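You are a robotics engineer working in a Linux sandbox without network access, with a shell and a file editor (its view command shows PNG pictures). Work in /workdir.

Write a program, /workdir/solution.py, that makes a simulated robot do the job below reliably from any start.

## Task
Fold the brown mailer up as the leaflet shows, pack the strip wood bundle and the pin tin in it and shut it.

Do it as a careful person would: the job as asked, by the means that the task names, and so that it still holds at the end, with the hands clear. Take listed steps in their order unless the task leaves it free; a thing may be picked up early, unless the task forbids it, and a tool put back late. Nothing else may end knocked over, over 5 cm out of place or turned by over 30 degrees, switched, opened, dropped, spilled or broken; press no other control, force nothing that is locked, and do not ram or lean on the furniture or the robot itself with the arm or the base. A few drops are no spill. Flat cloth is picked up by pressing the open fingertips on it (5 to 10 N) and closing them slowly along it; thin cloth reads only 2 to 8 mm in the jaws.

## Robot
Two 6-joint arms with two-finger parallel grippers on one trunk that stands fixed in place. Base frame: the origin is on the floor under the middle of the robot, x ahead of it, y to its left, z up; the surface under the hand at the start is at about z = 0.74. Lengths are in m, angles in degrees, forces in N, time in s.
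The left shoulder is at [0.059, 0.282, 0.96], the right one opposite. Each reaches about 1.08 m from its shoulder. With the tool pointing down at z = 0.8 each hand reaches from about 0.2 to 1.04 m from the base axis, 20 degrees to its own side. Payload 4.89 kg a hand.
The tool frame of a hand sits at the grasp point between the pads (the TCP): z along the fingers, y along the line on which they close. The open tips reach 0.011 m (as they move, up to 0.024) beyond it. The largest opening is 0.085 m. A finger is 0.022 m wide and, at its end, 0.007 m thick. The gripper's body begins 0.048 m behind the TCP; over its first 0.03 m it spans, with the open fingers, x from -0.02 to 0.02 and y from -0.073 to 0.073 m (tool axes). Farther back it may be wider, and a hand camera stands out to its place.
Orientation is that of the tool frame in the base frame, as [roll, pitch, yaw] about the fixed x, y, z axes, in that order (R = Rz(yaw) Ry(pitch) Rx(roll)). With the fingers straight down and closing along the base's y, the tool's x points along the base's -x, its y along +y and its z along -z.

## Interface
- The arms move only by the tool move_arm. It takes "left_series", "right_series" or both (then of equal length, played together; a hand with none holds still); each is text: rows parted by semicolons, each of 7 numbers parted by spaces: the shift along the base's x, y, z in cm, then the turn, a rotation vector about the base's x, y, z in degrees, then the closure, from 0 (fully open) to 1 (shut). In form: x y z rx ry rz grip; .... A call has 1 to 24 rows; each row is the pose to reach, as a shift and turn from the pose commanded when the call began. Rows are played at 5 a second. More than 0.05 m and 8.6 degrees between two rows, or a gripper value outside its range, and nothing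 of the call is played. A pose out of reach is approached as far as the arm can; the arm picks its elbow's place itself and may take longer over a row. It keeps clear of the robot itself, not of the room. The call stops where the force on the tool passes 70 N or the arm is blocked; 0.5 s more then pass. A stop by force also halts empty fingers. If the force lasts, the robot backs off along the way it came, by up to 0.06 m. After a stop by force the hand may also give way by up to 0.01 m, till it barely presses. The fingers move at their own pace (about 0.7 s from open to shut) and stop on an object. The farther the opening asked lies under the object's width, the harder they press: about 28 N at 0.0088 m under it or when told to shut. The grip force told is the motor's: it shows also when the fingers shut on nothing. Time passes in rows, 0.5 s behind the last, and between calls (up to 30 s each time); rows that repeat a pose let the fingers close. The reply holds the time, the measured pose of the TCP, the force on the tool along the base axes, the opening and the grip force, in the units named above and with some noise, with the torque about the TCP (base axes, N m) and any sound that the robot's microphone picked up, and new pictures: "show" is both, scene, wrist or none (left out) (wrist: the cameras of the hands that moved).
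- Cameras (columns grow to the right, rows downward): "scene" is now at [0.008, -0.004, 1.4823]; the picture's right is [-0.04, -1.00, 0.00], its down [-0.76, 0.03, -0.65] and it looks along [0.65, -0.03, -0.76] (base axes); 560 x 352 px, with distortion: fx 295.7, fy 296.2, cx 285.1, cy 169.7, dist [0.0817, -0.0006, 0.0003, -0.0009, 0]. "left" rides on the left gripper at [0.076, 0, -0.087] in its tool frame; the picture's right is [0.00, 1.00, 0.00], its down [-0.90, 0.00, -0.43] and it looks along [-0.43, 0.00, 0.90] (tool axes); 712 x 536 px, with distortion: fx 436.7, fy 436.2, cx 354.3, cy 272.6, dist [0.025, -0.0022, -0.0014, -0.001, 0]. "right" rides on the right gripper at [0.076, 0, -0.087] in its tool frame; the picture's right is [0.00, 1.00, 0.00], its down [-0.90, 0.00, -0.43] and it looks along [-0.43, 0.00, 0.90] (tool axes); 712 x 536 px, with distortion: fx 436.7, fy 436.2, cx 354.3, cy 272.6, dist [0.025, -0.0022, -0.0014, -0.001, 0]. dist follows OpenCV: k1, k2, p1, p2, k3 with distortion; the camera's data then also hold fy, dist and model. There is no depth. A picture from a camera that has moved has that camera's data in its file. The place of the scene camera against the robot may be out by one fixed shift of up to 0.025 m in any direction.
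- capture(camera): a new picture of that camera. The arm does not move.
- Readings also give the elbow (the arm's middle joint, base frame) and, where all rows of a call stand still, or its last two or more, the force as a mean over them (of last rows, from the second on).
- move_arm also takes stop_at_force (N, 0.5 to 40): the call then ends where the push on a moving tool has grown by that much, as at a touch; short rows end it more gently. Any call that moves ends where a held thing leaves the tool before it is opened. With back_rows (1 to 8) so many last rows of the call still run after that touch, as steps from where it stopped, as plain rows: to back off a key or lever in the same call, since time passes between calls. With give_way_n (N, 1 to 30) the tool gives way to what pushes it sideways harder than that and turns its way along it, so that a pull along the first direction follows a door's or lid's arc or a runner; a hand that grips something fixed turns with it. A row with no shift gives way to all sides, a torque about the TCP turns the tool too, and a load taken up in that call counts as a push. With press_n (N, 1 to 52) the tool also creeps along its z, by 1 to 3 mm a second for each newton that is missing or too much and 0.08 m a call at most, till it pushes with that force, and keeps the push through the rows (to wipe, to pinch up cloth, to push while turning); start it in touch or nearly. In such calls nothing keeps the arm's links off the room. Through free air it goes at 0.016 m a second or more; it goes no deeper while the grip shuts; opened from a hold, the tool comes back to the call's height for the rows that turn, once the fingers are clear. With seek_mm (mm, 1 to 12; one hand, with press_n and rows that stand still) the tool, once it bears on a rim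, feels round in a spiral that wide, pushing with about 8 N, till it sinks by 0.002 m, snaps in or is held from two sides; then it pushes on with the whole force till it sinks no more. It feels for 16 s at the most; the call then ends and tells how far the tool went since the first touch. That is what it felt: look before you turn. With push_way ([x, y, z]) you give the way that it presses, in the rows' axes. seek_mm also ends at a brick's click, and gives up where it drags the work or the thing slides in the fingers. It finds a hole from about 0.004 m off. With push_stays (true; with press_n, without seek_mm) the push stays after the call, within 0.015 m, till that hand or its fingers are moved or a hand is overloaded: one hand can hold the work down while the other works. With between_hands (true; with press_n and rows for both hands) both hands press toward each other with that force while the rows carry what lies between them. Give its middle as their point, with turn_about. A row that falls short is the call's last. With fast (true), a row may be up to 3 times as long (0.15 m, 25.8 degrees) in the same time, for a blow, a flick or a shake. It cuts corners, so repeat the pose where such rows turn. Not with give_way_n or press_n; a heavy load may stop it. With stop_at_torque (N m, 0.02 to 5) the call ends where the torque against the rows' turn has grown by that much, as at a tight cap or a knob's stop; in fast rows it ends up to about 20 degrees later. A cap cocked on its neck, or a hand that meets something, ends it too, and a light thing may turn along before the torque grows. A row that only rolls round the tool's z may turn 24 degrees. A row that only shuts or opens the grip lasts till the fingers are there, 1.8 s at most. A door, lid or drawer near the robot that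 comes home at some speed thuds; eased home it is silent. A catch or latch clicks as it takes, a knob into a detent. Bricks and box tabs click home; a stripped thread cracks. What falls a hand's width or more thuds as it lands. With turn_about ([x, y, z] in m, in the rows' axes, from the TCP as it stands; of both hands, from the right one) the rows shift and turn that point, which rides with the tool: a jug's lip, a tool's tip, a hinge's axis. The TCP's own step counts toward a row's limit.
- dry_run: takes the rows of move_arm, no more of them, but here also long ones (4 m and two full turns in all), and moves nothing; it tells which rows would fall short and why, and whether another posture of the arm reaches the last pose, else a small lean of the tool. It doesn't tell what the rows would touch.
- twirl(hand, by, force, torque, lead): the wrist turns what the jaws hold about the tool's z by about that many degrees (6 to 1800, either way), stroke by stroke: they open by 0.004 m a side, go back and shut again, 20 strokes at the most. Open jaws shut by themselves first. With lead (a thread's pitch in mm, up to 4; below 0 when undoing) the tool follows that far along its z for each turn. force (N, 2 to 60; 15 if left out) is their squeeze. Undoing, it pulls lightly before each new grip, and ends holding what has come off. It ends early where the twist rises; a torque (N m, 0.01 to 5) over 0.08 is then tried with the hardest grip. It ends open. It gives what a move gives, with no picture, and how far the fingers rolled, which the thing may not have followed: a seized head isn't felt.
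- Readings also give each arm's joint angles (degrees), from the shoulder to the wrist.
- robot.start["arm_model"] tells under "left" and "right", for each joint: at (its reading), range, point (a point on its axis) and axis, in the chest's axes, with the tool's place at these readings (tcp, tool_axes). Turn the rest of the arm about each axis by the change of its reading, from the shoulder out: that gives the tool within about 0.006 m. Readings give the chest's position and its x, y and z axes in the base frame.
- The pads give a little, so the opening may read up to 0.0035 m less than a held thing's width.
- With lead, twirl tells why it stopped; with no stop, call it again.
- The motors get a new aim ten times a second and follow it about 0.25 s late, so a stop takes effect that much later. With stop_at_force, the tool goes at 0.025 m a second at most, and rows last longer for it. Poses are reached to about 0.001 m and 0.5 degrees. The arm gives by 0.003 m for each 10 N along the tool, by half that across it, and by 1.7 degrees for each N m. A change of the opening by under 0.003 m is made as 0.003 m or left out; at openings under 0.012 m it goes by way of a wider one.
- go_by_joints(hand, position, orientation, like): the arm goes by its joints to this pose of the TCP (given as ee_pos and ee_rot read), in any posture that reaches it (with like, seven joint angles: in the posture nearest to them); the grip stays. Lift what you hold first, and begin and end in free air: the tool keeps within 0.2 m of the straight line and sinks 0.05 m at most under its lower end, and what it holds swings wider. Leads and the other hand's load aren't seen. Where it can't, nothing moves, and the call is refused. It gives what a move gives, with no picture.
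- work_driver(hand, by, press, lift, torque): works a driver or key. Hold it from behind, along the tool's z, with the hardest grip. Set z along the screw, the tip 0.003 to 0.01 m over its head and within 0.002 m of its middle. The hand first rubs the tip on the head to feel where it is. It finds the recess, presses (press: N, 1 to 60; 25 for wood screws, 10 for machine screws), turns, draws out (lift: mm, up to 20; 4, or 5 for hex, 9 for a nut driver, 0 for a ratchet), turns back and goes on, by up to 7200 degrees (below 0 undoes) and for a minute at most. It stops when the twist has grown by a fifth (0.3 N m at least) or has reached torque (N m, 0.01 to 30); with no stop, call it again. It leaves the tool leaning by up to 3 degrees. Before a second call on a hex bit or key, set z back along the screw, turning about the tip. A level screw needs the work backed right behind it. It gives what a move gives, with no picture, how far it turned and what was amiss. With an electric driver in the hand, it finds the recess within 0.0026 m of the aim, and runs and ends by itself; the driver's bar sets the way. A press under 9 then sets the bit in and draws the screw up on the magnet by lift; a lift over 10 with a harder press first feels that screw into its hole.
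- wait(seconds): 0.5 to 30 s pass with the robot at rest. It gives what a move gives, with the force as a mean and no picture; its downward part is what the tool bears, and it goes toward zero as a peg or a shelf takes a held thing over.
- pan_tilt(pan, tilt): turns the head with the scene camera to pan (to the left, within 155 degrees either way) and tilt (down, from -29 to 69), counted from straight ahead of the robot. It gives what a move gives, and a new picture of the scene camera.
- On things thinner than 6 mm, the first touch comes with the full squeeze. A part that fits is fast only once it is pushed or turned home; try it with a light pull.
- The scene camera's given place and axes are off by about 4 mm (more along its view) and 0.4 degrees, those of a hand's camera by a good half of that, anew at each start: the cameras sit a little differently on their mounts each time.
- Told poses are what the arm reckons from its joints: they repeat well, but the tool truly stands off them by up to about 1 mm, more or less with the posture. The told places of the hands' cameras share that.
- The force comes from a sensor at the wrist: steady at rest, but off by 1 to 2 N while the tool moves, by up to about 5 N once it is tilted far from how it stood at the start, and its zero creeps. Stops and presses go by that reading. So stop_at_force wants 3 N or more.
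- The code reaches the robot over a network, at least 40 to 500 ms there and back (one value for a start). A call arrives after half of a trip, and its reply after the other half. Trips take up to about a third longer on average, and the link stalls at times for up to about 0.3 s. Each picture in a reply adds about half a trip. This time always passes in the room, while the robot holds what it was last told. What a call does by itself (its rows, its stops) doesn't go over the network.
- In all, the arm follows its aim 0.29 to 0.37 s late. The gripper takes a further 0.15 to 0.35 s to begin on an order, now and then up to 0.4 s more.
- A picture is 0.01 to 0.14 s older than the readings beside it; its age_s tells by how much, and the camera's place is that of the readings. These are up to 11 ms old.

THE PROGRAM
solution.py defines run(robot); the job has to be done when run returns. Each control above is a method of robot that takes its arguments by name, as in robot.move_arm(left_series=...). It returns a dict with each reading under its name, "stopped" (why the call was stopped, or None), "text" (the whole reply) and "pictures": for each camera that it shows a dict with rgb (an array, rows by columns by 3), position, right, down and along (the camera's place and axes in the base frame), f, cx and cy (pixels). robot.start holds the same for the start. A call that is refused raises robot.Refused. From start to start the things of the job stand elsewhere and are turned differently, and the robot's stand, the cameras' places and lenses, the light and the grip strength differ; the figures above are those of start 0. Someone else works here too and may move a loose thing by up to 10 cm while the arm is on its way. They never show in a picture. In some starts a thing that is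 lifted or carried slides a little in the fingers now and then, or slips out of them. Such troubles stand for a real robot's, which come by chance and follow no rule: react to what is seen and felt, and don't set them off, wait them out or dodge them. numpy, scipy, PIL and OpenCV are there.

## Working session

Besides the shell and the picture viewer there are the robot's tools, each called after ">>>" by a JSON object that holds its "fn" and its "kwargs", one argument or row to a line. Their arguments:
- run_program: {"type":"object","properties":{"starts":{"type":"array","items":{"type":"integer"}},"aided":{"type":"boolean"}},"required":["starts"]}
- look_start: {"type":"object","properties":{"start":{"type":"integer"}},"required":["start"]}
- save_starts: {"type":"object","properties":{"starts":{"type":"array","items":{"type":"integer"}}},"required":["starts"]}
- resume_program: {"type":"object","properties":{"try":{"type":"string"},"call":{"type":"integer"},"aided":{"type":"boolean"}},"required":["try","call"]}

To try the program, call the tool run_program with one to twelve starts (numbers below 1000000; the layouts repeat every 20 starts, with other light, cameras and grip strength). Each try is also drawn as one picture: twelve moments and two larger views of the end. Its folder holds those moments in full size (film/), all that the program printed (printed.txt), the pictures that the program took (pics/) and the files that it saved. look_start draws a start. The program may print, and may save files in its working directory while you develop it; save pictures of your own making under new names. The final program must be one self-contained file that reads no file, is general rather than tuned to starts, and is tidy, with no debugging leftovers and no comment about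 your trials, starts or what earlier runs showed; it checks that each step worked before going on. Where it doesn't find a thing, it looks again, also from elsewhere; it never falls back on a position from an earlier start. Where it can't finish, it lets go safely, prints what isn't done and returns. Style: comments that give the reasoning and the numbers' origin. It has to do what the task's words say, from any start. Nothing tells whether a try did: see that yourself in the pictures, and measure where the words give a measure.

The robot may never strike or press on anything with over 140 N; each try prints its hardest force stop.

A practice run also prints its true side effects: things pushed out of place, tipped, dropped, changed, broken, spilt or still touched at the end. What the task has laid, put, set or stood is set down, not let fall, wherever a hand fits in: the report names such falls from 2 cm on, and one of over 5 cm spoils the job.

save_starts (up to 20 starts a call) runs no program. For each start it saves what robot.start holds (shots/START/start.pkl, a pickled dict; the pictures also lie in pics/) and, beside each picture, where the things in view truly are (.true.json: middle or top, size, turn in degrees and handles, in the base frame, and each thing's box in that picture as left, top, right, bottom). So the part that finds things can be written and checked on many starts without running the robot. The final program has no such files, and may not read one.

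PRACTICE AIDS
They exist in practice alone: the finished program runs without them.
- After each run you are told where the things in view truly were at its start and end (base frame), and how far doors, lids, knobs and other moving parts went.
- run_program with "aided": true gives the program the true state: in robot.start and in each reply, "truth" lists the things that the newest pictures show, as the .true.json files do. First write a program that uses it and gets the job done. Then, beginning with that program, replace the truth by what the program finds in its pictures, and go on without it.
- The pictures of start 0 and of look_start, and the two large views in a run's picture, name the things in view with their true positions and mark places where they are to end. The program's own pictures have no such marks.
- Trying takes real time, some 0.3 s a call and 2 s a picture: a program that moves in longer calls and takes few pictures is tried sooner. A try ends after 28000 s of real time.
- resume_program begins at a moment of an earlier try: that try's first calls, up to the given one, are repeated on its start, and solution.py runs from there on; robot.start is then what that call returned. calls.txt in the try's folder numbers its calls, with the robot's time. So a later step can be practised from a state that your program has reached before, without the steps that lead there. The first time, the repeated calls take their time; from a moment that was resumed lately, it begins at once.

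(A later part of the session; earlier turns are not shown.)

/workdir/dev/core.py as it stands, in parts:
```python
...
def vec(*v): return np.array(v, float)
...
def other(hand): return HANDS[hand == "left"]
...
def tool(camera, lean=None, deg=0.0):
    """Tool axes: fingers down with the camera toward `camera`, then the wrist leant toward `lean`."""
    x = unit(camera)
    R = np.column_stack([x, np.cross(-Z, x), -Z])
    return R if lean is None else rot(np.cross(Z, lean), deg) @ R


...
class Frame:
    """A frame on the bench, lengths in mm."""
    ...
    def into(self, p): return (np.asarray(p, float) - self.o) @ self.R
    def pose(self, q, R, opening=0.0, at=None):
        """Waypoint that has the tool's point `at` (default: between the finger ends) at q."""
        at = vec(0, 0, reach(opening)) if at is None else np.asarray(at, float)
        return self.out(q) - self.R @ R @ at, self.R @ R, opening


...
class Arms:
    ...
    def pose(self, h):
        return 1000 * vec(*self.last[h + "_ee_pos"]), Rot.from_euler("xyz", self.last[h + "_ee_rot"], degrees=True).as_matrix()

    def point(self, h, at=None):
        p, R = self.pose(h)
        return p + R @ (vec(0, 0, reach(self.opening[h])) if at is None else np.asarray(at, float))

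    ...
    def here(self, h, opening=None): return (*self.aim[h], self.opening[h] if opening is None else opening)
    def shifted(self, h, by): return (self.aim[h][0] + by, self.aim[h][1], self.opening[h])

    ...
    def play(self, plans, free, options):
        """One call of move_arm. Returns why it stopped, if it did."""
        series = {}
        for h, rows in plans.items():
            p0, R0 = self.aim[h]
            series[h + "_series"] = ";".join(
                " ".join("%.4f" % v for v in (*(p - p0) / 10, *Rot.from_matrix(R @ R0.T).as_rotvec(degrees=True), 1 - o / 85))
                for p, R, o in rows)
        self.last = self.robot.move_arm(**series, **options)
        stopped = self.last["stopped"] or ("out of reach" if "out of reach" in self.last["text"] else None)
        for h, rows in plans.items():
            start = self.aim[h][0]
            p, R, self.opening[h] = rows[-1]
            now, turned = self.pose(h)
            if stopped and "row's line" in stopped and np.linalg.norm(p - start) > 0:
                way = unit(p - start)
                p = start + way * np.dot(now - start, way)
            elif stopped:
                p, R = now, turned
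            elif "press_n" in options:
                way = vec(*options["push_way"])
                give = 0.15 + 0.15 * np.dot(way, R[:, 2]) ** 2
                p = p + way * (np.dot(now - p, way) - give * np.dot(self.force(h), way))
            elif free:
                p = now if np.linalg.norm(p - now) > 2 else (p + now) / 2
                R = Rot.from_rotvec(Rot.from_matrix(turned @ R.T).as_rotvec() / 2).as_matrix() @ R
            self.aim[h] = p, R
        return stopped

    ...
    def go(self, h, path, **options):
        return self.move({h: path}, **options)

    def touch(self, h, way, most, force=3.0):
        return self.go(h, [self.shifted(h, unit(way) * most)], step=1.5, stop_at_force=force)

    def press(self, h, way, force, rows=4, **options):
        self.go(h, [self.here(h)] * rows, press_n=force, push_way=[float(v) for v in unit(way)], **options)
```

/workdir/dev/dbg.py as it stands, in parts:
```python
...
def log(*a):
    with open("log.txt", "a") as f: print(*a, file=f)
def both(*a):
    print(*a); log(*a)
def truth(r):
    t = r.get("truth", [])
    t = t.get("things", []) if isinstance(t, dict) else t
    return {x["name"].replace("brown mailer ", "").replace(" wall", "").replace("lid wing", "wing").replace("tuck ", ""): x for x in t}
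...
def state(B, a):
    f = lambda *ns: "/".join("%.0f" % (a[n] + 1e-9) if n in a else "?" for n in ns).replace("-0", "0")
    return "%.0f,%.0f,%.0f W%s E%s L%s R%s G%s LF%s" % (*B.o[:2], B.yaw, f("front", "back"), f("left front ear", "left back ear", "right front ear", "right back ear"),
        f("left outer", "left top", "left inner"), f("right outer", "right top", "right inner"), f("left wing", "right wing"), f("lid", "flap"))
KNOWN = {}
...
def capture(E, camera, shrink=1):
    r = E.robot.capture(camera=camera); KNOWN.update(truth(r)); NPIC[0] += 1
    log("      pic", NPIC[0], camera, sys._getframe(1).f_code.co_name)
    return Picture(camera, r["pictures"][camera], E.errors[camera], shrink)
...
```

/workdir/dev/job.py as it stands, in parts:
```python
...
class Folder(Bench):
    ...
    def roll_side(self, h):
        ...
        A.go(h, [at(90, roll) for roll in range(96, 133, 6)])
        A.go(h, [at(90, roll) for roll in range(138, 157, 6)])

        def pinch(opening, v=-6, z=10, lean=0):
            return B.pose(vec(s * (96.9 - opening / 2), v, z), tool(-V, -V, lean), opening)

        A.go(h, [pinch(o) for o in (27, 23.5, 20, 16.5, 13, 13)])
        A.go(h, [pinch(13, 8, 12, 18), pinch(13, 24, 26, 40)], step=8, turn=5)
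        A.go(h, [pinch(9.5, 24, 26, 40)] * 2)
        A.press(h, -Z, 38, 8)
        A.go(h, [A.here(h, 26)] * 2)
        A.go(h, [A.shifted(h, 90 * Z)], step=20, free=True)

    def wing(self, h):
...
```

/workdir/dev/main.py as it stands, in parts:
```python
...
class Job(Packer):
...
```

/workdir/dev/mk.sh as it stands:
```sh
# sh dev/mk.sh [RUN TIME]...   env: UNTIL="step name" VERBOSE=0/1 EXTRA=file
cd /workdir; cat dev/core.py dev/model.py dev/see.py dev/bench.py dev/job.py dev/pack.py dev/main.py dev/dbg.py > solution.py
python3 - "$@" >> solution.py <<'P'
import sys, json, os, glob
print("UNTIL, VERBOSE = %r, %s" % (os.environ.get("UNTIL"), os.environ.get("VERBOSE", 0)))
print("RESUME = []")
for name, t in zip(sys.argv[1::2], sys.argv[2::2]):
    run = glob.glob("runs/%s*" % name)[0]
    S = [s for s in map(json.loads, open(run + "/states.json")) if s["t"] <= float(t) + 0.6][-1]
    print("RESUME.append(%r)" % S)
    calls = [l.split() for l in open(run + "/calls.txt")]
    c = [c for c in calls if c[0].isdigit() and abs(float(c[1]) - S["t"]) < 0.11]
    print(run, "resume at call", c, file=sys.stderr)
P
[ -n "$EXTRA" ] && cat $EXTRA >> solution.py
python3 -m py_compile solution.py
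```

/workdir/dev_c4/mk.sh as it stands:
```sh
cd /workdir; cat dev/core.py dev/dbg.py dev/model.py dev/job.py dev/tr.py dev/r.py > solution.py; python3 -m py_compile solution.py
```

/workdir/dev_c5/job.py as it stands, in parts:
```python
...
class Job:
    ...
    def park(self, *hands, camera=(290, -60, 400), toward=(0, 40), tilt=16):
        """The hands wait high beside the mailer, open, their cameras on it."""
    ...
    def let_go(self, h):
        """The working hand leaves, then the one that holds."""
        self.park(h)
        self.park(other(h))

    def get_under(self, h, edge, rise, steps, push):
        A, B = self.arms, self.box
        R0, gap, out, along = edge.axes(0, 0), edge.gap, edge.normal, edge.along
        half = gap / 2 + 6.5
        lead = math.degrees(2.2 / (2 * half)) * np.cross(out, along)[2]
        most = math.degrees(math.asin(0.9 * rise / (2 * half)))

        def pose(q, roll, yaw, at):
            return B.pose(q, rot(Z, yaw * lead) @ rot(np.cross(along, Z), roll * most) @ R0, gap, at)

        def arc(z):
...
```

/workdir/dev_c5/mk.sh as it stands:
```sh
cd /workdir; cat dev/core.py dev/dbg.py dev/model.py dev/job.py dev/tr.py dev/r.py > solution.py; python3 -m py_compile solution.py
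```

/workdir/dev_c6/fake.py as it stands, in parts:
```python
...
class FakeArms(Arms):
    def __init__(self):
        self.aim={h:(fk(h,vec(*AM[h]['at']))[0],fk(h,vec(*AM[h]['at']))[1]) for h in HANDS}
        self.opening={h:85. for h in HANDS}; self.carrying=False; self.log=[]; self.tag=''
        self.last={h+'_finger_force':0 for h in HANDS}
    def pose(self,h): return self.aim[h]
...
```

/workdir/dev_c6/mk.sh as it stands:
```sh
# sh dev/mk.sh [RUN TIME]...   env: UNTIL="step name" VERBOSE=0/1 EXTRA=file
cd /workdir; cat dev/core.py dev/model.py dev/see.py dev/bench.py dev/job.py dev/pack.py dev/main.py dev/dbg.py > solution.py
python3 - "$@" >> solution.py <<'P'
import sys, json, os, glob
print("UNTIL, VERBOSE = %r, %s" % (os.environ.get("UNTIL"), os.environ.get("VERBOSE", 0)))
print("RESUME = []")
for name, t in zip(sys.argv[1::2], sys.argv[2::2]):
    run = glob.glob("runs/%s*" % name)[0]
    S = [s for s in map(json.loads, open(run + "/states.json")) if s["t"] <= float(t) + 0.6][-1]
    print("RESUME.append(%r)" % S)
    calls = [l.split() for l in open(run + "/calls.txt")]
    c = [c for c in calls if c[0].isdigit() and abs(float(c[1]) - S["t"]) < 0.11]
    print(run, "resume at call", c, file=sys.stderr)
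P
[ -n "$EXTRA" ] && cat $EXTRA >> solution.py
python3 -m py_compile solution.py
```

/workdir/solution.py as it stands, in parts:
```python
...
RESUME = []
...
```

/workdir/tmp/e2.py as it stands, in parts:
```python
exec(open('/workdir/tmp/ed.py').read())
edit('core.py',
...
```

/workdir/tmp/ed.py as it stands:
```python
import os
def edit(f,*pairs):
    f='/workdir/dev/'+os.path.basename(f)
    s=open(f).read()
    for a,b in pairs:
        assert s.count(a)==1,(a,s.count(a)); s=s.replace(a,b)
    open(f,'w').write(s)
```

>>> {"fn": "resume_program", "kwargs": {
  "try": "048_start20",
  "call": 164,
  "aided": true
}}

```text
start 20: the program ran to its end; ended at 536 s after 103 calls; force stops 0; side effects: none; picture: runs/049_start20/film.png
truly, at the start (base frame, m): brown mailer middle [0.615, 0.001, 0.741], turned -133.0 degrees; strip wood bundle middle [0.711, 0.258, 0.749], turned 72.0 degrees; brown mailer inside top [0.618, -0.002, 0.743], turned -133.0 degrees; pin tin middle [0.652, -0.357, 0.749], turned -101.0 degrees; brown mailer right lid wing middle [0.66, -0.188, 0.741], turned to 0.0 degrees (shut 90.0, open 0.0); brown mailer right back ear middle [0.594, -0.138, 0.741], turned to 0.0 degrees (shut 90.0, open 0.0); brown mailer right wall top middle [0.505, -0.116, 0.741], turned to -0.0 degrees (shut 90.0, open 0.0); brown mailer right inner wall middle [0.482, -0.14, 0.741], turned to -0.0 degrees (shut 90.0, open 0.0); brown mailer right outer wall middle [0.528, -0.091, 0.741], turned to -0.0 degrees (shut 90.0, open 0.0); brown mailer left inner wall middle [0.747, 0.142, 0.741], turned to -0.0 degrees (shut 90.0, open 0.0); brown mailer lid middle [0.733, -0.11, 0.741], turned to -0.0 degrees (shut 90.0, open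 0.0); brown mailer left front ear middle [0.635, 0.14, 0.741], turned to -0.0 degrees (shut 90.0, open 0.0); brown mailer back wall middle [0.674, -0.055, 0.741], turned to -0.0 degrees (shut 90.0, open 0.0); brown mailer left wall top middle [0.725, 0.118, 0.741], turned to -0.0 degrees (shut 90.0, open 0.0); brown mailer left outer wall middle [0.701, 0.093, 0.741], turned to -0.0 degrees (shut 90.0, open 0.0); brown mailer tuck flap middle [0.789, -0.163, 0.741], turned to -0.0 degrees (shut 90.0, open 0.0)
truly, at the end (base frame, m): brown mailer middle [0.627, 0.068, 0.741], turned -93.0 degrees; strip wood bundle middle [0.713, 0.463, 0.749], turned 71.0 degrees; brown mailer inside top [0.631, 0.068, 0.743], turned -93.0 degrees; pin tin middle [0.652, -0.357, 0.749], turned -101.0 degrees; brown mailer right lid wing middle [0.721, -0.044, 0.835], turned to -1.3 degrees (shut 90.0, open 0.0); brown mailer left lid wing middle [0.731, 0.17, 0.836], turned to 1.0 degrees (shut 90.0, open 0.0); brown mailer left inner wall middle [0.633, 0.213, 0.79], turned to 39.0 degrees (shut 90.0, open 0.0); brown mailer right inner wall middle [0.618, -0.123, 0.764], turned to -0.9 degrees (shut 90.0, open 0.0); brown mailer right wall top middle [0.619, -0.091, 0.757], turned to -0.8 degrees (shut 90.0, open 0.0); brown mailer left wall top middle [0.634, 0.224, 0.759], turned to 61.1 degrees (shut 90.0, open 0.0); brown mailer right front ear middle [0.594, -0.026, 0.77], turned to 83.2 degrees (shut 90.0, open 0.0); brown mailer right back ear middle [0.657, -0.029, 0.774], turned to 82.9 degrees (shut 90.0, open 0.0); brown mailer left front ear middle [0.602, 0.164, 0.77], turned to 82.1 degrees (shut 90.0, open 0.0); brown mailer tuck flap middle [0.782, 0.06, 0.887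], turned to -0.0 degrees (shut 90.0, open 0.0); brown mailer left back ear middle [0.666, 0.16, 0.774], turned to 85.1 degrees (shut 90.0, open 0.0); brown mailer lid middle [0.726, 0.063, 0.835], turned to -37.0 degrees (shut 90.0, open 0.0)
truly, parts that move: brown mailer right lid wing turns from 90 (shut) to 0 (open) degrees: 0 at the start, -1.3 to 0.1 on the way, -1.3 at the end; brown mailer right back ear turns from 90 (shut) to 0 (open) degrees: 0 at the start, -78.4 to 159.8 on the way, 82.9 at the end; brown mailer right wall top turns from 90 (shut) to 0 (open) degrees: -0 at the start, -1.5 to 8.5 on the way, -0.8 at the end; brown mailer right inner wall turns from 90 (shut) to 0 (open) degrees: -0 at the start, -1.1 to 7.6 on the way, -0.9 at the end; brown mailer right outer wall turns from 90 (shut) to 0 (open) degrees: -0 at the start, -0 to 87 on the way, 13.8 at the end; brown mailer left inner wall turns from 90 (shut) to 0 (open) degrees: -0 at the start, -0 to 114.2 on the way, 39 at the end; brown mailer lid turns from 90 (shut) to 0 (open) degrees: -0 at the start, -78.3 to 13.2 on the way, -37 at the end; brown mailer left front ear turns from 90 (shut) to 0 (open) degrees: -0 at the start, -75.8 to 158.8 on the way, 82.1 at the end
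 389 0.91 613,97,-94 W90/79 E90/90/81/88 L50/-1/94 R14/1/1 G2/-1 LF-35/0 (6 fits, 7s)
  STOP roll_side out of reach
  TXT left hand out of reach, approached as far as the arm can: row 1 (row 1: the arm can't take that pose from this posture; short by 0.0 m and 3.0 degrees
Trying to lock the left side wall: out of reach
Trying to lock the left side wall: 1.3067 is not a number from 0 to 1
Trying to lock the left side wall: 1.4274 is not a number from 0 to 1
Stopped: four tries weren't enough to lock the left side wall. Not done: lock the left side wall, lock the right side wall, fold the left wing, fold the right wing, pack the strip wood bundle, push the bundle to the back wall, pack the pin tin, fold the tuck flap, lead the wings inside, shut the lid.
```

```bash
cd /workdir && awk '/lock the left/{n++} n==1' runs/049_start20/log.txt | grep -v " pic " | cut -c1-170 | sed -n 8,26p; grep -n -i "out of reach" -A2 runs/049_start20/log.txt | head; sed -n 1,20p dev/mont.py
```

```text
  350 roll_side:829 l -249.3 -6.3 65.2 F 0 0 0 g64.4  B=90 F=91 LI=1 LO=37 LT=1 lid=-35 RBE=84 RFE=85 RI=1 RO=31 RT=1
  356 roll_side:830 l -103.9 -6.4 106.7 F -2 1 0 g64.0  LBE=90 LFE=90 LI=13 LO=90 LT=24 LW=1 RBE=85 RFE=86 RI=1 RO=30 RT=1
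  358 roll_side:831 l -79.3 -6.6 67.9 F -1 2 2 g64.4  LBE=90 LFE=90 LI=20 LO=90 LT=66 LW=1 RBE=86 RFE=87 RI=1 RO=30 RT=1
  360 roll_side:832 l -74.3 -7.1 31.1 F 1 1 2 g47.9  F=91 LBE=90 LFE=90 LI=62 LO=90 LT=70 RBE=86 RFE=87 RI=1 RO=30 RT=1
  362 roll_side:833 l -81.3 -6.1 14.4 F 1 1 1 g32.3  F=91 LBE=90 LFE=90 LI=86 LO=90 LT=71 RBE=86 RFE=87 RI=1 RO=30 RT=1
  364 roll_side:838 l -90.1 -7.1 10.2 F 3 0 -0 g12.9 | F=91 LBE=90 LFE=90 LI=110 LO=90 LT=69 RBE=86 RFE=88 RI=1 RO=30 RT=1
  STOP roll_side stopped in row 6 (left hand): the held thing left the tool; the commanded pose is now
  365 roll_side:838 l -89.8 -6.0 10.3 F 2 -0 -0 g12.9  F=91 LBE=90 LFE=90 LI=110 LO=90 LT=69 RBE=86 RFE=88 RI=1 RO=30 RT=1
  367 roll_side:839 l -90.1 23.9 26.2 F -1 -0 -1 g12.9  LBE=90 LFE=90 LI=111 LO=90 LT=66 LW=1 RBE=86 RFE=86 RI=1 RO=30 RT=1
  369 roll_side:840 l -91.7 24.4 25.8 F 0 1 -1 g16.5 | LBE=90 LFE=90 LI=111 LO=90 LT=65 LW=1 RBE=86 RFE=86 RI=1 RO=30 RT=1
  STOP roll_side stopped in row 2 (left hand): the held thing left the tool; the commanded pose is now
  370 roll_side:840 l -91.4 24.2 25.5 F 1 0 -1 g10.6  LBE=90 LFE=90 LI=114 LO=90 LT=66 LW=1 RBE=86 RFE=86 RI=1 RO=30 RT=1
  372 roll_side:841 P l -92.1 23.4 16.0 F -4 -2 37 g10.6  LBE=90 LFE=90 LI=110 LO=90 LT=70 LW=1 RBE=86 RFE=86 RI=1 RO=28 RT=1
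  375 roll_side:842 l -92.2 22.3 16.8 F -2 1 1 g26.1  LBE=90 LFE=90 LI=105 LO=90 LT=66 LW=1 RBE=85 RFE=85 RI=1 RO=28 RT=1
   resync left [-0.5 -0.8 -7.4]
  377 roll_side:843 l -91.3 23.2 90.2 F 3 -1 -2 g26.4  LBE=89 LFE=89 LI=108 LO=89 LT=57 LW=1 RBE=85 RFE=85 RI=1 RO=27 RT=1
  380 park:511 l -195.8 -27.1 327.0 F 1 2 -0 g85.1  B=80 F=90 LI=66 LW=1 lid=-36 RBE=82 RFE=84 RI=-1 RO=15 RT=-2 RW=-1
   resync right [  0.    0.5 -15.9]
  383 park:511 r 194.9 -26.7 310.9 F 1 1 -1 g85.1  F=90 LBE=85 LFE=86 LI=66 LO=49 LT=39 LW=1 lid=-36 RI=-1 RT=-2 RW=-1
80:  STOP roll_side out of reach
81:  TXT left hand out of reach, approached as far as the arm can: row 1 (row 1: the arm can't take that pose from this posture; short by 0.0 m and 3.0 degrees
82:Trying to lock the left side wall: out of reach
83-  457 let_go:1127 l -91.2 18.5 35.8 F -2 -1 3 g61.1  B=80 F=93 LBE=80 LFE=88 LI=39 LO=35 LT=81 RBE=82 RFE=96 RO=14 RT=-1 RW=-1
84-  459 let_go:1129 l -91.9 -9.9 60.2 F -1 -0 -0 g57.8  B=80 F=93 LBE=78 LFE=88 LI=42 LO=36 LT=69 RBE=82 RFE=94 RO=14 RT=-1 RW=-1
import sys,glob,os
from PIL import Image, ImageDraw
import numpy as np
# usage: mont.py run pattern[,pattern] [scale] [cols]
run=sorted(glob.glob(f'/workdir/runs/{sys.argv[1]}*'))[-1]
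fs=[]
for p in sys.argv[2].split(','):
    fs+=sorted(glob.glob(f'{run}/pics/{p}.png'))
fs=[f for f in fs if not os.path.basename(f).startswith('000')]
sc=float(sys.argv[3]) if len(sys.argv)>3 else 0.7
cols=int(sys.argv[4]) if len(sys.argv)>4 else 3
w,h=int(712*sc),int(536*sc)
W=Image.new('RGB',(w*min(cols,len(fs)),h*((len(fs)+cols-1)//cols)))
for i,f in enumerate(fs):
    im=Image.open(f).convert('RGB')
    if 'scene' not in f: im=im.rotate(180)
    im=Image.fromarray((255*(np.array(im)/255.)**0.7).astype(np.uint8)).resize((w,h),Image.LANCZOS)
    ImageDraw.Draw(im).text((3,3),os.path.basename(f),fill=(255,255,0))
    W.paste(im,((i%cols)*w,(i//cols)*h))
W.save('/workdir/tmp/a.png'); print(W.size,[os.path.basename(f) for f in fs])
```

```bash
cd /workdir && grep -E " 36[0-9]\.| 37[0-3]\." runs/049_start20/calls.txt; cat > dev/x1.py <<'P'
def run(robot):
    J = Job(robot); S = RESUME[0]; J.box = B = Frame(S["box"][:3], S["box"][3]); A = J.arms; h = "left"; s = -1
    def rep(tag):
        T = truth(A.last)
        both(tag, B.into(A.point(h)).round(1), (A.force(h) @ B.R).round(0), "g%.1f" % A.gap(h), "N%.0f" % A.last[h + "_finger_force"], [T[n]["now"] for n in ("left outer", "left top", "left inner") if n in T], "CLICK" if "click" in A.last["text"] else "")
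    def pinch(opening, v=24, z=26, lean=40):
        return B.pose(vec(s * (96.9 - opening / 2), v, z), tool(-V, -V, lean), opening)
    A.last = robot.capture(camera="left") and robot.wait(seconds=0.5); rep("start")
    for gap, force in ((11.5, 25), (11.5, 45), (8, 50)):
        A.go(h, [pinch(15)] * 2, free=True); A.go(h, [pinch(15)], free=True); rep("15")
        A.go(h, [pinch(gap)] * 2); rep("gap %.1f" % gap)
        A.touch(h, -Z, 15, 5); rep("touch")
        A.press(h, -Z, force, 8); rep("press %d" % force)
        if force == 25: log(A.last["text"][:1500])
        A.last = robot.wait(seconds=0.5); rep("wait")
        A.go(h, [A.shifted(h, 2 * Z)]); rep("+2")
        A.go(h, [A.shifted(h, 16 * Z)], free=True); rep("+16")
P
EXTRA=dev/x1.py sh dev/mk.sh 048_start20 328
```

```text
180 361.9 s move_arm
181 363.7 s move_arm
182 364.7 s move_arm
183 367.2 s move_arm
184 368.9 s move_arm
185 369.9 s move_arm
186 372.2 s move_armruns/048_start20 resume at call [['164', '328.4', 's', 'move_arm'], ['165', '328.5', 's', 'capture']]
```

>>> {"fn": "resume_program", "kwargs": {
  "try": "049_start20",
  "call": 183,
  "aided": true
}}

```text
start 20: the program ran to its end; ended at 404 s after 27 calls; force stops 0; side effects: mailer right front ear is still touched; mailer right back ear is still touched; mailer left side is still touched; mailer left roll is still touched; mailer left inner is still touched; picture: runs/050_start20/film.png
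truly, at the start (base frame, m): brown mailer middle [0.615, 0.001, 0.741], turned -133.0 degrees; strip wood bundle middle [0.711, 0.258, 0.749], turned 72.0 degrees; brown mailer inside top [0.618, -0.002, 0.743], turned -133.0 degrees; pin tin middle [0.652, -0.357, 0.749], turned -101.0 degrees; brown mailer right lid wing middle [0.66, -0.188, 0.741], turned to 0.0 degrees (shut 90.0, open 0.0); brown mailer right back ear middle [0.594, -0.138, 0.741], turned to 0.0 degrees (shut 90.0, open 0.0); brown mailer right wall top middle [0.505, -0.116, 0.741], turned to -0.0 degrees (shut 90.0, open 0.0); brown mailer right inner wall middle [0.482, -0.14, 0.741], turned to -0.0 degrees (shut 90.0, open 0.0); brown mailer right outer wall middle [0.528, -0.091, 0.741], turned to -0.0 degrees (shut 90.0, open 0.0); brown mailer left inner wall middle [0.747, 0.142, 0.741], turned to -0.0 degrees (shut 90.0, open 0.0); brown mailer lid middle [0.733, -0.11, 0.741], turned to -0.0 degrees (shut 90.0, open 0.0); brown mailer left front ear middle [0.635, 0.14, 0.741], turned to -0.0 degrees (shut 90.0, open 0.0); brown mailer back wall middle [0.674, -0.055, 0.741], turned to -0.0 degrees (shut 90.0, open 0.0); brown mailer left wall top middle [0.725, 0.118, 0.741], turned to -0.0 degrees (shut 90.0, open 0.0); brown mailer left outer wall middle [0.701, 0.093, 0.741], turned to -0.0 degrees (shut 90.0, open 0.0); brown mailer tuck flap middle [0.789, -0.163, 0.741], turned to -0.0 degrees (shut 90.0, open 0.0)
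truly, at the end (base frame, m): brown mailer middle [0.616, 0.001, 0.741], turned -92.0 degrees; strip wood bundle middle [0.712, 0.367, 0.749], turned 71.0 degrees; brown mailer inside top [0.62, 0.001, 0.743], turned -92.0 degrees; pin tin middle [0.652, -0.357, 0.749], turned -101.0 degrees; brown mailer left inner wall middle [0.619, 0.091, 0.775], turned to 110.2 degrees (shut 90.0, open 0.0); brown mailer left outer wall middle [0.619, 0.097, 0.772], turned to 89.9 degrees (shut 90.0, open 0.0); brown mailer left wall top middle [0.619, 0.094, 0.804], turned to 69.8 degrees (shut 90.0, open 0.0); brown mailer left front ear middle [0.59, 0.095, 0.77], turned to 89.5 degrees (shut 90.0, open 0.0); brown mailer right front ear middle [0.585, -0.092, 0.77], turned to 85.4 degrees (shut 90.0, open 0.0); brown mailer right back ear middle [0.642, -0.094, 0.77], turned to 85.3 degrees (shut 90.0, open 0.0); brown mailer right outer wall middle [0.612, -0.122, 0.755], turned to 27.0 degrees (shut 90.0, open 0.0); brown mailer right wall top middle [0.612, -0.152, 0.771], turned to 1.2 degrees (shut 90.0, open 0.0); brown mailer right lid wing middle [0.69, -0.108, 0.844], turned to 0.1 degrees (shut 90.0, open 0.0); brown mailer right inner wall middle [0.611, -0.181, 0.787], turned to 1.3 degrees (shut 90.0, open 0.0); brown mailer left lid wing middle [0.696, 0.106, 0.844], turned to 1.3 degrees (shut 90.0, open 0.0); brown mailer back wall middle [0.667, 0.0, 0.772], turned to 91.4 degrees (shut 90.0, open 0.0)
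truly, parts that move: brown mailer right lid wing turns from 90 (shut) to 0 (open) degrees: 0 at the start, 0 to 0.1 on the way, 0.1 at the end; brown mailer right back ear turns from 90 (shut) to 0 (open) degrees: 0 at the start, 0 to 86.3 on the way, 85.3 at the end; brown mailer right wall top turns from 90 (shut) to 0 (open) degrees: -0 at the start, -0 to 1.3 on the way, 1.2 at the end; brown mailer right inner wall turns from 90 (shut) to 0 (open) degrees: -0 at the start, -0 to 1.4 on the way, 1.3 at the end; brown mailer right outer wall turns from 90 (shut) to 0 (open) degrees: -0 at the start, -0 to 39.9 on the way, 27 at the end; brown mailer left inner wall turns from 90 (shut) to 0 (open) degrees: -0 at the start, -0 to 113.6 on the way, 110.2 at the end; brown mailer lid turns from 90 (shut) to 0 (open) degrees: -0 at the start, -34.7 to -0 on the way, -34.7 at the end; brown mailer left front ear turns from 90 (shut) to 0 (open) degrees: -0 at the start, -0 to 90 on the way, 89.5 at the end
start [-90.3  23.8  26.6] [-2.  0. -0.] g12.9 N0 [89.9, 65.7, 111.4] 
15 [-89.2  24.2  25.8] [-1.  0.  0.] g15.8 N0 [89.6, 64.9, 108.2] 
gap 11.5 [-91.1  24.5  25.5] [ 0. -0. -1.] g11.2 N1 [90.1, 65.5, 113.3] 
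touch [-91.4  23.9  18.1] [-0.  0.  0.] g11.6 N2 [90.0, 66.6, 111.5] 
press 25 [-91.4  23.1  16.4] [-5. -3. 26.] g11.9 N3 [89.9, 69.5, 108.5] 
wait [-91.4  23.1  16.3] [-5. -3. 26.] g11.9 N3 [89.8, 69.6, 108.4] 
+2 [-91.4  23.1  16.3] [-5. -2. 22.] g11.9 N3 [89.8, 69.6, 108.4] 
+16 [-90.6  24.1  23.2] [ 0. -1. -2.] g11.6 N2 [89.9, 69.2, 109.1] 
15 [-90.1  23.9  26.5] [-0.  0. -1.] g14.9 N0 [89.7, 65.4, 109.2] 
gap 11.5 [-91.1  23.8  25.7] [-1.  0. -1.] g11.6 N1 [90.1, 64.4, 113.4] 
touch [-91.4  23.7  18.3] [-1.  1.  1.] g11.6 N2 [90.0, 65.7, 111.9] 
press 45 [-91.1  22.7  15.3] [-6. -2. 46.] g11.9 N3 [89.7, 70.8, 106.7] 
wait [-91.2  22.6  15.2] [-6. -2. 46.] g11.9 N2 [89.7, 70.9, 106.5] 
+2 [-91.1  22.6  15.2] [-5. -1. 42.] g11.9 N2 [89.7, 70.4, 107.0] 
+16 [-91.1  23.   16.8] [-3. -0.  6.] g11.9 N2 [89.8, 69.7, 107.6] 
15 [-89.2  23.9  25.4] [-1.  0. -1.] g15.2 N0 [89.8, 65.7, 107.6] 
gap 8.0 [-92.2  23.3  25.8] [ 2. -1. -0.] g9.9 N20 [90.1, 66.4, 113.6] 
touch [-92.7  23.3  19.8] [-1. -1.  0.] g9.6 N18 [90.1, 67.0, 113.0] 
press 50 [-92.8  23.5  18. ] [-4. -6. 49.] g9.6 N18 [90.0, 69.4, 110.7] 
wait [-92.8  23.5  17.9] [-4. -7. 49.] g9.6 N19 [89.9, 69.8, 110.3] 
+2 [-92.8  23.5  17.9] [-4. -6. 46.] g9.6 N18 [89.9, 70.0, 110.1] 
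+16 [-92.9  23.5  17.8] [-1. -4. 10.] g9.6 N18 [89.9, 69.9, 110.2]
```

```bash
cd /workdir && cat > dev/x1.py <<'P'
def run(robot):
    J = Job(robot); S = RESUME[0]; J.box = B = Frame(S["box"][:3], S["box"][3]); A = J.arms; h = "left"; s = -1
    def rep(tag):
        T = truth(A.last)
        both(tag, B.into(A.point(h)).round(1), (A.force(h) @ B.R).round(0), "g%.1f" % A.gap(h), "N%.0f" % A.last[h + "_finger_force"], [T[n]["now"] if n in T else None for n in ("left outer", "left top", "left inner", "front", "back")], "CLICK" if "click" in A.last["text"] else "")
    def pinch(opening, v=24, z=26, lean=40):
        return B.pose(vec(s * (96.9 - opening / 2), v, z), tool(-V, -V, lean), opening)
    A.last = robot.capture(camera="right") and robot.wait(seconds=0.5); rep("start")
    A.go(h, [pinch(14)] * 2, free=True); A.go(h, [pinch(10.3)] * 2); rep("gap")
    A.touch(h, -Z, 15, 5); rep("touch")
    A.go("right", [A.shifted("right", 25 * Z)], step=8); robot.capture(camera="right"); A.last = robot.wait(seconds=0.5); rep("holder up")
    for force in (12, 22, 32, 45):
        A.press(h, -Z, force, 8); rep("press %d" % force)
    A.go(h, [A.here(h, 26)] * 2); rep("open")
    A.go(h, [A.shifted(h, 90 * Z)], step=20, free=True); rep("up")
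    raise SystemExit
P
EXTRA=dev/x1.py sh dev/mk.sh 048_start20 328
```

```text
runs/048_start20 resume at call [['164', '328.4', 's', 'move_arm'], ['165', '328.5', 's', 'capture']]
```

>>> {"fn": "resume_program", "kwargs": {
  "try": "049_start20",
  "call": 183,
  "aided": true
}}

```text
start 20: the program ran to its end; ended at 391 s after 15 calls; force stops 0; side effects: none; picture: runs/051_start20/film.png
truly, at the start (base frame, m): brown mailer middle [0.615, 0.001, 0.741], turned -133.0 degrees; strip wood bundle middle [0.711, 0.258, 0.749], turned 72.0 degrees; brown mailer inside top [0.618, -0.002, 0.743], turned -133.0 degrees; pin tin middle [0.652, -0.357, 0.749], turned -101.0 degrees; brown mailer right lid wing middle [0.66, -0.188, 0.741], turned to 0.0 degrees (shut 90.0, open 0.0); brown mailer right back ear middle [0.594, -0.138, 0.741], turned to 0.0 degrees (shut 90.0, open 0.0); brown mailer right wall top middle [0.505, -0.116, 0.741], turned to -0.0 degrees (shut 90.0, open 0.0); brown mailer right inner wall middle [0.482, -0.14, 0.741], turned to -0.0 degrees (shut 90.0, open 0.0); brown mailer right outer wall middle [0.528, -0.091, 0.741], turned to -0.0 degrees (shut 90.0, open 0.0); brown mailer left inner wall middle [0.747, 0.142, 0.741], turned to -0.0 degrees (shut 90.0, open 0.0); brown mailer lid middle [0.733, -0.11, 0.741], turned to -0.0 degrees (shut 90.0, open 0.0); brown mailer left front ear middle [0.635, 0.14, 0.741], turned to -0.0 degrees (shut 90.0, open 0.0); brown mailer back wall middle [0.674, -0.055, 0.741], turned to -0.0 degrees (shut 90.0, open 0.0); brown mailer left wall top middle [0.725, 0.118, 0.741], turned to -0.0 degrees (shut 90.0, open 0.0); brown mailer left outer wall middle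 [0.701, 0.093, 0.741], turned to -0.0 degrees (shut 90.0, open 0.0); brown mailer tuck flap middle [0.789, -0.163, 0.741], turned to -0.0 degrees (shut 90.0, open 0.0)
truly, at the end (base frame, m): brown mailer middle [0.618, -0.001, 0.741], turned -92.0 degrees; strip wood bundle middle [0.712, 0.367, 0.749], turned 71.0 degrees; brown mailer inside top [0.622, -0.001, 0.743], turned -92.0 degrees; pin tin middle [0.652, -0.357, 0.749], turned -101.0 degrees; brown mailer left wall top middle [0.622, 0.092, 0.803], turned to 89.1 degrees (shut 90.0, open 0.0); brown mailer right front ear middle [0.586, -0.094, 0.77], turned to 85.2 degrees (shut 90.0, open 0.0); brown mailer right back ear middle [0.644, -0.097, 0.771], turned to 82.9 degrees (shut 90.0, open 0.0); brown mailer right outer wall middle [0.613, -0.123, 0.757], turned to 29.7 degrees (shut 90.0, open 0.0); brown mailer right wall top middle [0.612, -0.152, 0.774], turned to 1.2 degrees (shut 90.0, open 0.0); brown mailer left inner wall middle [0.622, 0.088, 0.773], turned to 90.2 degrees (shut 90.0, open 0.0); brown mailer left outer wall middle [0.622, 0.095, 0.772], turned to 89.5 degrees (shut 90.0, open 0.0); brown mailer left lid wing middle [0.705, 0.103, 0.843], turned to 1.3 degrees (shut 90.0, open 0.0); brown mailer right lid wing middle [0.697, -0.111, 0.843], turned to 0.1 degrees (shut 90.0, open 0.0); brown mailer left front ear middle [0.593, 0.093, 0.77], turned to 89.5 degrees (shut 90.0, open 0.0); brown mailer right inner wall middle [0.611, -0.18, 0.791], turned to 1.3 degrees (shut 90.0, open 0.0); brown mailer front wall middle [0.567, 0.001, 0.772], turned to 91.1 degrees (shut 90.0, open 0.0)
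truly, parts that move: brown mailer right lid wing turns from 90 (shut) to 0 (open) degrees: 0 at the start, 0 to 0.1 on the way, 0.1 at the end; brown mailer right back ear turns from 90 (shut) to 0 (open) degrees: 0 at the start, 0 to 85.7 on the way, 82.9 at the end; brown mailer right wall top turns from 90 (shut) to 0 (open) degrees: -0 at the start, -0 to 1.2 on the way, 1.2 at the end; brown mailer right inner wall turns from 90 (shut) to 0 (open) degrees: -0 at the start, -0 to 1.3 on the way, 1.3 at the end; brown mailer right outer wall turns from 90 (shut) to 0 (open) degrees: -0 at the start, -0 to 29.9 on the way, 29.7 at the end; brown mailer left inner wall turns from 90 (shut) to 0 (open) degrees: -0 at the start, -0 to 113.7 on the way, 90.2 at the end; brown mailer lid turns from 90 (shut) to 0 (open) degrees: -0 at the start, -0 to -0 on the way, -0 at the end; brown mailer left front ear turns from 90 (shut) to 0 (open) degrees: -0 at the start, -0 to 89.6 on the way, 89.5 at the end
start [-90.3  23.8  26.6] [-2.  0. -0.] g12.9 N1 [89.9, 65.7, 111.4, 91.4, 91.4] 
gap [-91.3  24.2  25.2] [ 2. -0. -0.] g10.6 N2 [90.1, 66.2, 113.7, 91.4, 91.4] 
touch [-91.9  23.7  18.3] [-1.  0. -0.] g10.6 N2 [90.1, 66.9, 113.0, 91.4, 91.3] 
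holder up [-92.   23.8  18.4] [-1. -0. -0.] g10.6 N2 [90.1, 66.7, 113.0, 91.4, 91.3] 
press 12 [-91.7  23.8  17.3] [-3.  0. 11.] g10.9 N2 [90.0, 68.6, 110.8, 91.4, 83.8] 
press 22 [-91.5  23.6  16.6] [-5. -2. 21.] g10.9 N3 [89.9, 70.3, 108.8, 91.4, 83.6] 
press 32 [-91.3  23.5  16. ] [-5. -3. 32.] g10.9 N3 [89.8, 71.5, 107.5, 91.4, 83.4] 
press 45 [-91.   25.4  15.3] [-2.  2. 19.] g10.6 N2 [89.6, 89.9, 90.1, 91.1, 88.3] 
open [-91.1  24.3  15.5] [-1. -0.  0.] g26.4 N0 [89.5, 89.1, 90.2, 91.1, 88.3] 
up [-91.2  24.3  98.1] [-1. -1. -1.] g26.4 N0 [89.5, 89.1, 90.2, 91.1, 88.3]
```

```bash
cd /workdir && grep -i heard runs/051_start20/log.txt; sed -i 's/pinch(10.3)/pinch(9.3)/; s/for force in (12, 22, 32, 45)/for force in (12, 20, 28, 36, 44, 52)/' dev/x1.py; EXTRA=dev/x1.py sh dev/mk.sh 048_start20 328
```

```text
  TXT heard: clickruns/048_start20 resume at call [['164', '328.4', 's', 'move_arm'], ['165', '328.5', 's', 'capture']]
```

>>> {"fn": "resume_program", "kwargs": {
  "try": "049_start20",
  "call": 183,
  "aided": true
}}

```text
start 20: the program ran to its end; ended at 396 s after 17 calls; force stops 0; side effects: none; picture: runs/052_start20/film.png
truly, at the start (base frame, m): brown mailer middle [0.615, 0.001, 0.741], turned -133.0 degrees; strip wood bundle middle [0.711, 0.258, 0.749], turned 72.0 degrees; brown mailer inside top [0.618, -0.002, 0.743], turned -133.0 degrees; pin tin middle [0.652, -0.357, 0.749], turned -101.0 degrees; brown mailer right lid wing middle [0.66, -0.188, 0.741], turned to 0.0 degrees (shut 90.0, open 0.0); brown mailer right back ear middle [0.594, -0.138, 0.741], turned to 0.0 degrees (shut 90.0, open 0.0); brown mailer right wall top middle [0.505, -0.116, 0.741], turned to -0.0 degrees (shut 90.0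, open 0.0); brown mailer right inner wall middle [0.482, -0.14, 0.741], turned to -0.0 degrees (shut 90.0, open 0.0); brown mailer right outer wall middle [0.528, -0.091, 0.741], turned to -0.0 degrees (shut 90.0, open 0.0); brown mailer left inner wall middle [0.747, 0.142, 0.741], turned to -0.0 degrees (shut 90.0, open 0.0); brown mailer lid middle [0.733, -0.11, 0.741], turned to -0.0 degrees (shut 90.0, open 0.0); brown mailer left front ear middle [0.635, 0.14, 0.741], turned to -0.0 degrees (shut 90.0, open 0.0); brown mailer back wall middle [0.674, -0.055, 0.741], turned to -0.0 degrees (shut 90.0, open 0.0); brown mailer left wall top middle [0.725, 0.118, 0.741], turned to -0.0 degrees (shut 90.0, open 0.0); brown mailer left outer wall middle [0.701, 0.093, 0.741], turned to -0.0 degrees (shut 90.0, open 0.0); brown mailer tuck flap middle [0.789, -0.163, 0.741], turned to -0.0 degrees (shut 90.0, open 0.0)
truly, at the end (base frame, m): brown mailer middle [0.619, 0.0, 0.741], turned -90.0 degrees; strip wood bundle middle [0.712, 0.367, 0.749], turned 71.0 degrees; brown mailer inside top [0.623, 0.0, 0.743], turned -90.0 degrees; pin tin middle [0.652, -0.357, 0.749], turned -101.0 degrees; brown mailer left wall top middle [0.62, 0.093, 0.802], turned to 93.7 degrees (shut 90.0, open 0.0); brown mailer right front ear middle [0.59, -0.094, 0.77], turned to 85.3 degrees (shut 90.0, open 0.0); brown mailer left inner wall middle [0.62, 0.089, 0.772], turned to 85.7 degrees (shut 90.0, open 0.0); brown mailer left outer wall middle [0.62, 0.096, 0.772], turned to 89.6 degrees (shut 90.0, open 0.0); brown mailer right back ear middle [0.649, -0.095, 0.771], turned to 82.9 degrees (shut 90.0, open 0.0); brown mailer left front ear middle [0.592, 0.093, 0.77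], turned to 89.5 degrees (shut 90.0, open 0.0); brown mailer right outer wall middle [0.618, -0.122, 0.757], turned to 30.1 degrees (shut 90.0, open 0.0); brown mailer right wall top middle [0.618, -0.151, 0.774], turned to 1.1 degrees (shut 90.0, open 0.0); brown mailer left lid wing middle [0.703, 0.106, 0.843], turned to 1.3 degrees (shut 90.0, open 0.0); brown mailer right lid wing middle [0.702, -0.107, 0.843], turned to 0.1 degrees (shut 90.0, open 0.0); brown mailer right inner wall middle [0.618, -0.179, 0.792], turned to 1.2 degrees (shut 90.0, open 0.0); brown mailer front wall middle [0.568, 0.001, 0.772], turned to 91.1 degrees (shut 90.0, open 0.0)
truly, parts that move: brown mailer right lid wing turns from 90 (shut) to 0 (open) degrees: 0 at the start, 0 to 0.1 on the way, 0.1 at the end; brown mailer right back ear turns from 90 (shut) to 0 (open) degrees: 0 at the start, 0 to 85.7 on the way, 82.9 at the end; brown mailer right wall top turns from 90 (shut) to 0 (open) degrees: -0 at the start, -0 to 1.2 on the way, 1.1 at the end; brown mailer right inner wall turns from 90 (shut) to 0 (open) degrees: -0 at the start, -0 to 1.3 on the way, 1.2 at the end; brown mailer right outer wall turns from 90 (shut) to 0 (open) degrees: -0 at the start, -0 to 30.1 on the way, 30.1 at the end; brown mailer left inner wall turns from 90 (shut) to 0 (open) degrees: -0 at the start, -0 to 114.3 on the way, 85.7 at the end; brown mailer lid turns from 90 (shut) to 0 (open) degrees: -0 at the start, -35.1 to -0 on the way, -35.1 at the end; brown mailer left front ear turns from 90 (shut) to 0 (open) degrees: -0 at the start, -0 to 89.7 on the way, 89.5 at the end
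start [-90.3  23.8  26.6] [-2.  0. -0.] g12.9 N1 [89.9, 65.7, 111.4, 91.4, 91.4] 
gap [-91.9  23.8  25.3] [ 1. -0. -1.] g10.6 N4 [90.2, 65.5, 114.3, 91.4, 91.4] 
touch [-91.9  23.7  18.8] [-1. -1.  0.] g9.9 N2 [90.2, 65.5, 114.3, 91.4, 91.4] 
holder up [-91.9  23.9  18.8] [-2.  0. -0.] g9.2 N1 [90.2, 65.5, 114.3, 91.2, 91.2] 
press 12 [-92.1  23.7  16. ] [-2.  0. 14.] g9.6 N2 [89.7, 81.4, 98.9, 91.2, 88.3] CLICK
press 20 [-92.   23.5  14.9] [-3. -0. 20.] g9.6 N2 [89.6, 89.0, 91.4, 91.2, 88.3] 
press 28 [-91.9  23.4  14. ] [-4. -3. 28.] g9.2 N2 [89.6, 94.7, 85.7, 91.2, 88.3] 
press 36 [-91.8  23.2  13.5] [-4. -2. 35.] g9.6 N1 [89.6, 94.9, 85.5, 91.2, 88.3] 
press 44 [-91.7  23.   13.5] [-5. -2. 44.] g9.6 N2 [89.6, 95.0, 85.4, 91.2, 88.3] 
press 52 [-91.8  22.8  13.1] [-3. -2. 51.] g9.6 N2 [89.6, 95.0, 85.4, 91.1, 88.3] 
open [-91.4  22.6  13.7] [-2. -0. -0.] g26.4 N0 [89.6, 93.7, 85.7, 91.1, 88.4] 
up [-92.7  23.9  80.8] [-2.  0. -1.] g26.4 N0 [89.6, 93.7, 85.7, 91.1, None]
```

```bash
cd /workdir
cat > tmp/e3.py <<'P'
exec(open('/workdir/tmp/ed.py').read())
edit('core.py',('give = 0.15 + 0.15 * np.dot','give = 0.15 + 0.3 * np.dot'))
edit('job.py',('''        A.go(h, [pinch(9.5, 24, 26, 40)] * 2)
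        A.press(h, -Z, 38, 8)
        A.go(h, [A.here(h, 26)] * 2)
        A.go(h, [A.shifted(h, 90 * Z)], step=20, free=True)
''','''        self.park(other(h))
        for opening in (9.2, 8.6, 9.8):
            A.go(h, [pinch(opening, 24, 26, 40)] * 4)
            A.touch(h, -Z, 15, 5)
            level = A.point(h)[2]
            A.press(h, -Z, 42, 8)
            seated = level - A.point(h)[2] > 4 or "click" in A.last["text"]
            A.go(h, [pinch(opening, 24, 16, 40), pinch(14, 24, 18, 40), pinch(14, 24, 26, 40)], free=True)
            if seated:
                break
        A.go(h, [pinch(26, 24, z, 40) for z in (26, 26, 100)], step=20, free=True)
'''))
P
python3 tmp/e3.py;  sh dev/mk.sh 048_start20 328
```

```text
runs/048_start20 resume at call [['164', '328.4', 's', 'move_arm'], ['165', '328.5', 's', 'capture']]
```

>>> {"fn": "resume_program", "kwargs": {
  "try": "048_start20",
  "call": 164,
  "aided": true
}}

```text
start 20: the program ran to its end; ended at 736 s after 203 calls; force stops 0; side effects: none; picture: runs/053_start20/film.png
truly, at the start (base frame, m): brown mailer middle [0.615, 0.001, 0.741], turned -133.0 degrees; strip wood bundle middle [0.711, 0.258, 0.749], turned 72.0 degrees; brown mailer inside top [0.618, -0.002, 0.743], turned -133.0 degrees; pin tin middle [0.652, -0.357, 0.749], turned -101.0 degrees; brown mailer right lid wing middle [0.66, -0.188, 0.741], turned to 0.0 degrees (shut 90.0, open 0.0); brown mailer right back ear middle [0.594, -0.138, 0.741], turned to 0.0 degrees (shut 90.0, open 0.0); brown mailer right wall top middle [0.505, -0.116, 0.741], turned to -0.0 degrees (shut 90.0, open 0.0); brown mailer right inner wall middle [0.482, -0.14, 0.741], turned to -0.0 degrees (shut 90.0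, open 0.0); brown mailer right outer wall middle [0.528, -0.091, 0.741], turned to -0.0 degrees (shut 90.0, open 0.0); brown mailer left inner wall middle [0.747, 0.142, 0.741], turned to -0.0 degrees (shut 90.0, open 0.0); brown mailer lid middle [0.733, -0.11, 0.741], turned to -0.0 degrees (shut 90.0, open 0.0); brown mailer left front ear middle [0.635, 0.14, 0.741], turned to -0.0 degrees (shut 90.0, open 0.0); brown mailer back wall middle [0.674, -0.055, 0.741], turned to -0.0 degrees (shut 90.0, open 0.0); brown mailer left wall top middle [0.725, 0.118, 0.741], turned to -0.0 degrees (shut 90.0, open 0.0); brown mailer left outer wall middle [0.701, 0.093, 0.741], turned to -0.0 degrees (shut 90.0, open 0.0); brown mailer tuck flap middle [0.789, -0.163, 0.741], turned to -0.0 degrees (shut 90.0, open 0.0)
truly, at the end (base frame, m): brown mailer middle [0.623, 0.002, 0.741], turned -85.0 degrees; strip wood bundle middle [0.654, 0.006, 0.752], turned 95.0 degrees; brown mailer inside top [0.627, 0.003, 0.743], turned -85.0 degrees; pin tin middle [0.607, 0.001, 0.752], turned -98.0 degrees; brown mailer left lid wing middle [0.643, 0.092, 0.852], turned to 81.4 degrees (shut 90.0, open 0.0); brown mailer tuck flap middle [0.666, 0.006, 0.929], turned to 9.4 degrees (shut 90.0, open 0.0); brown mailer right lid wing middle [0.658, -0.083, 0.852], turned to 82.2 degrees (shut 90.0, open 0.0); brown mailer left wall top middle [0.615, 0.095, 0.802], turned to 91.1 degrees (shut 90.0, open 0.0); brown mailer right wall top middle [0.631, -0.09, 0.802], turned to 94.1 degrees (shut 90.0, open 0.0); brown mailer lid middle [0.672, 0.006, 0.852], turned to 0.3 degrees (shut 90.0, open 0.0); brown mailer left outer wall middle [0.614, 0.098, 0.772], turned to 89.6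 degrees (shut 90.0, open 0.0); brown mailer right front ear middle [0.602, -0.093, 0.771], turned to 89.4 degrees (shut 90.0, open 0.0); brown mailer right outer wall middle [0.631, -0.093, 0.772], turned to 89.6 degrees (shut 90.0, open 0.0); brown mailer left inner wall middle [0.615, 0.091, 0.773], turned to 88.3 degrees (shut 90.0, open 0.0); brown mailer right inner wall middle [0.63, -0.086, 0.772], turned to 85.2 degrees (shut 90.0, open 0.0); brown mailer left back ear middle [0.643, 0.097, 0.77], turned to 89.5 degrees (shut 90.0, open 0.0)
truly, parts that move: brown mailer right lid wing turns from 90 (shut) to 0 (open) degrees: 0 at the start, 0 to 159.3 on the way, 82.2 at the end; brown mailer right back ear turns from 90 (shut) to 0 (open) degrees: 0 at the start, 0 to 90 on the way, 89.5 at the end; brown mailer right wall top turns from 90 (shut) to 0 (open) degrees: -0 at the start, -0 to 99.1 on the way, 94.1 at the end; brown mailer right inner wall turns from 90 (shut) to 0 (open) degrees: -0 at the start, -0 to 106.1 on the way, 85.2 at the end; brown mailer right outer wall turns from 90 (shut) to 0 (open) degrees: -0 at the start, -0 to 90.4 on the way, 89.6 at the end; brown mailer left inner wall turns from 90 (shut) to 0 (open) degrees: -0 at the start, -0 to 116.7 on the way, 88.3 at the end; brown mailer lid turns from 90 (shut) to 0 (open) degrees: -0 at the start, -58.7 to 8.5 on the way, 0.3 at the end; brown mailer left front ear turns from 90 (shut) to 0 (open) degrees: -0 at the start, -0 to 90 on the way, 89.4 at the end
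Stopped: four tries weren't enough to fold the tuck flap. Not done: fold the tuck flap, lead the wings inside, shut the lid.
```

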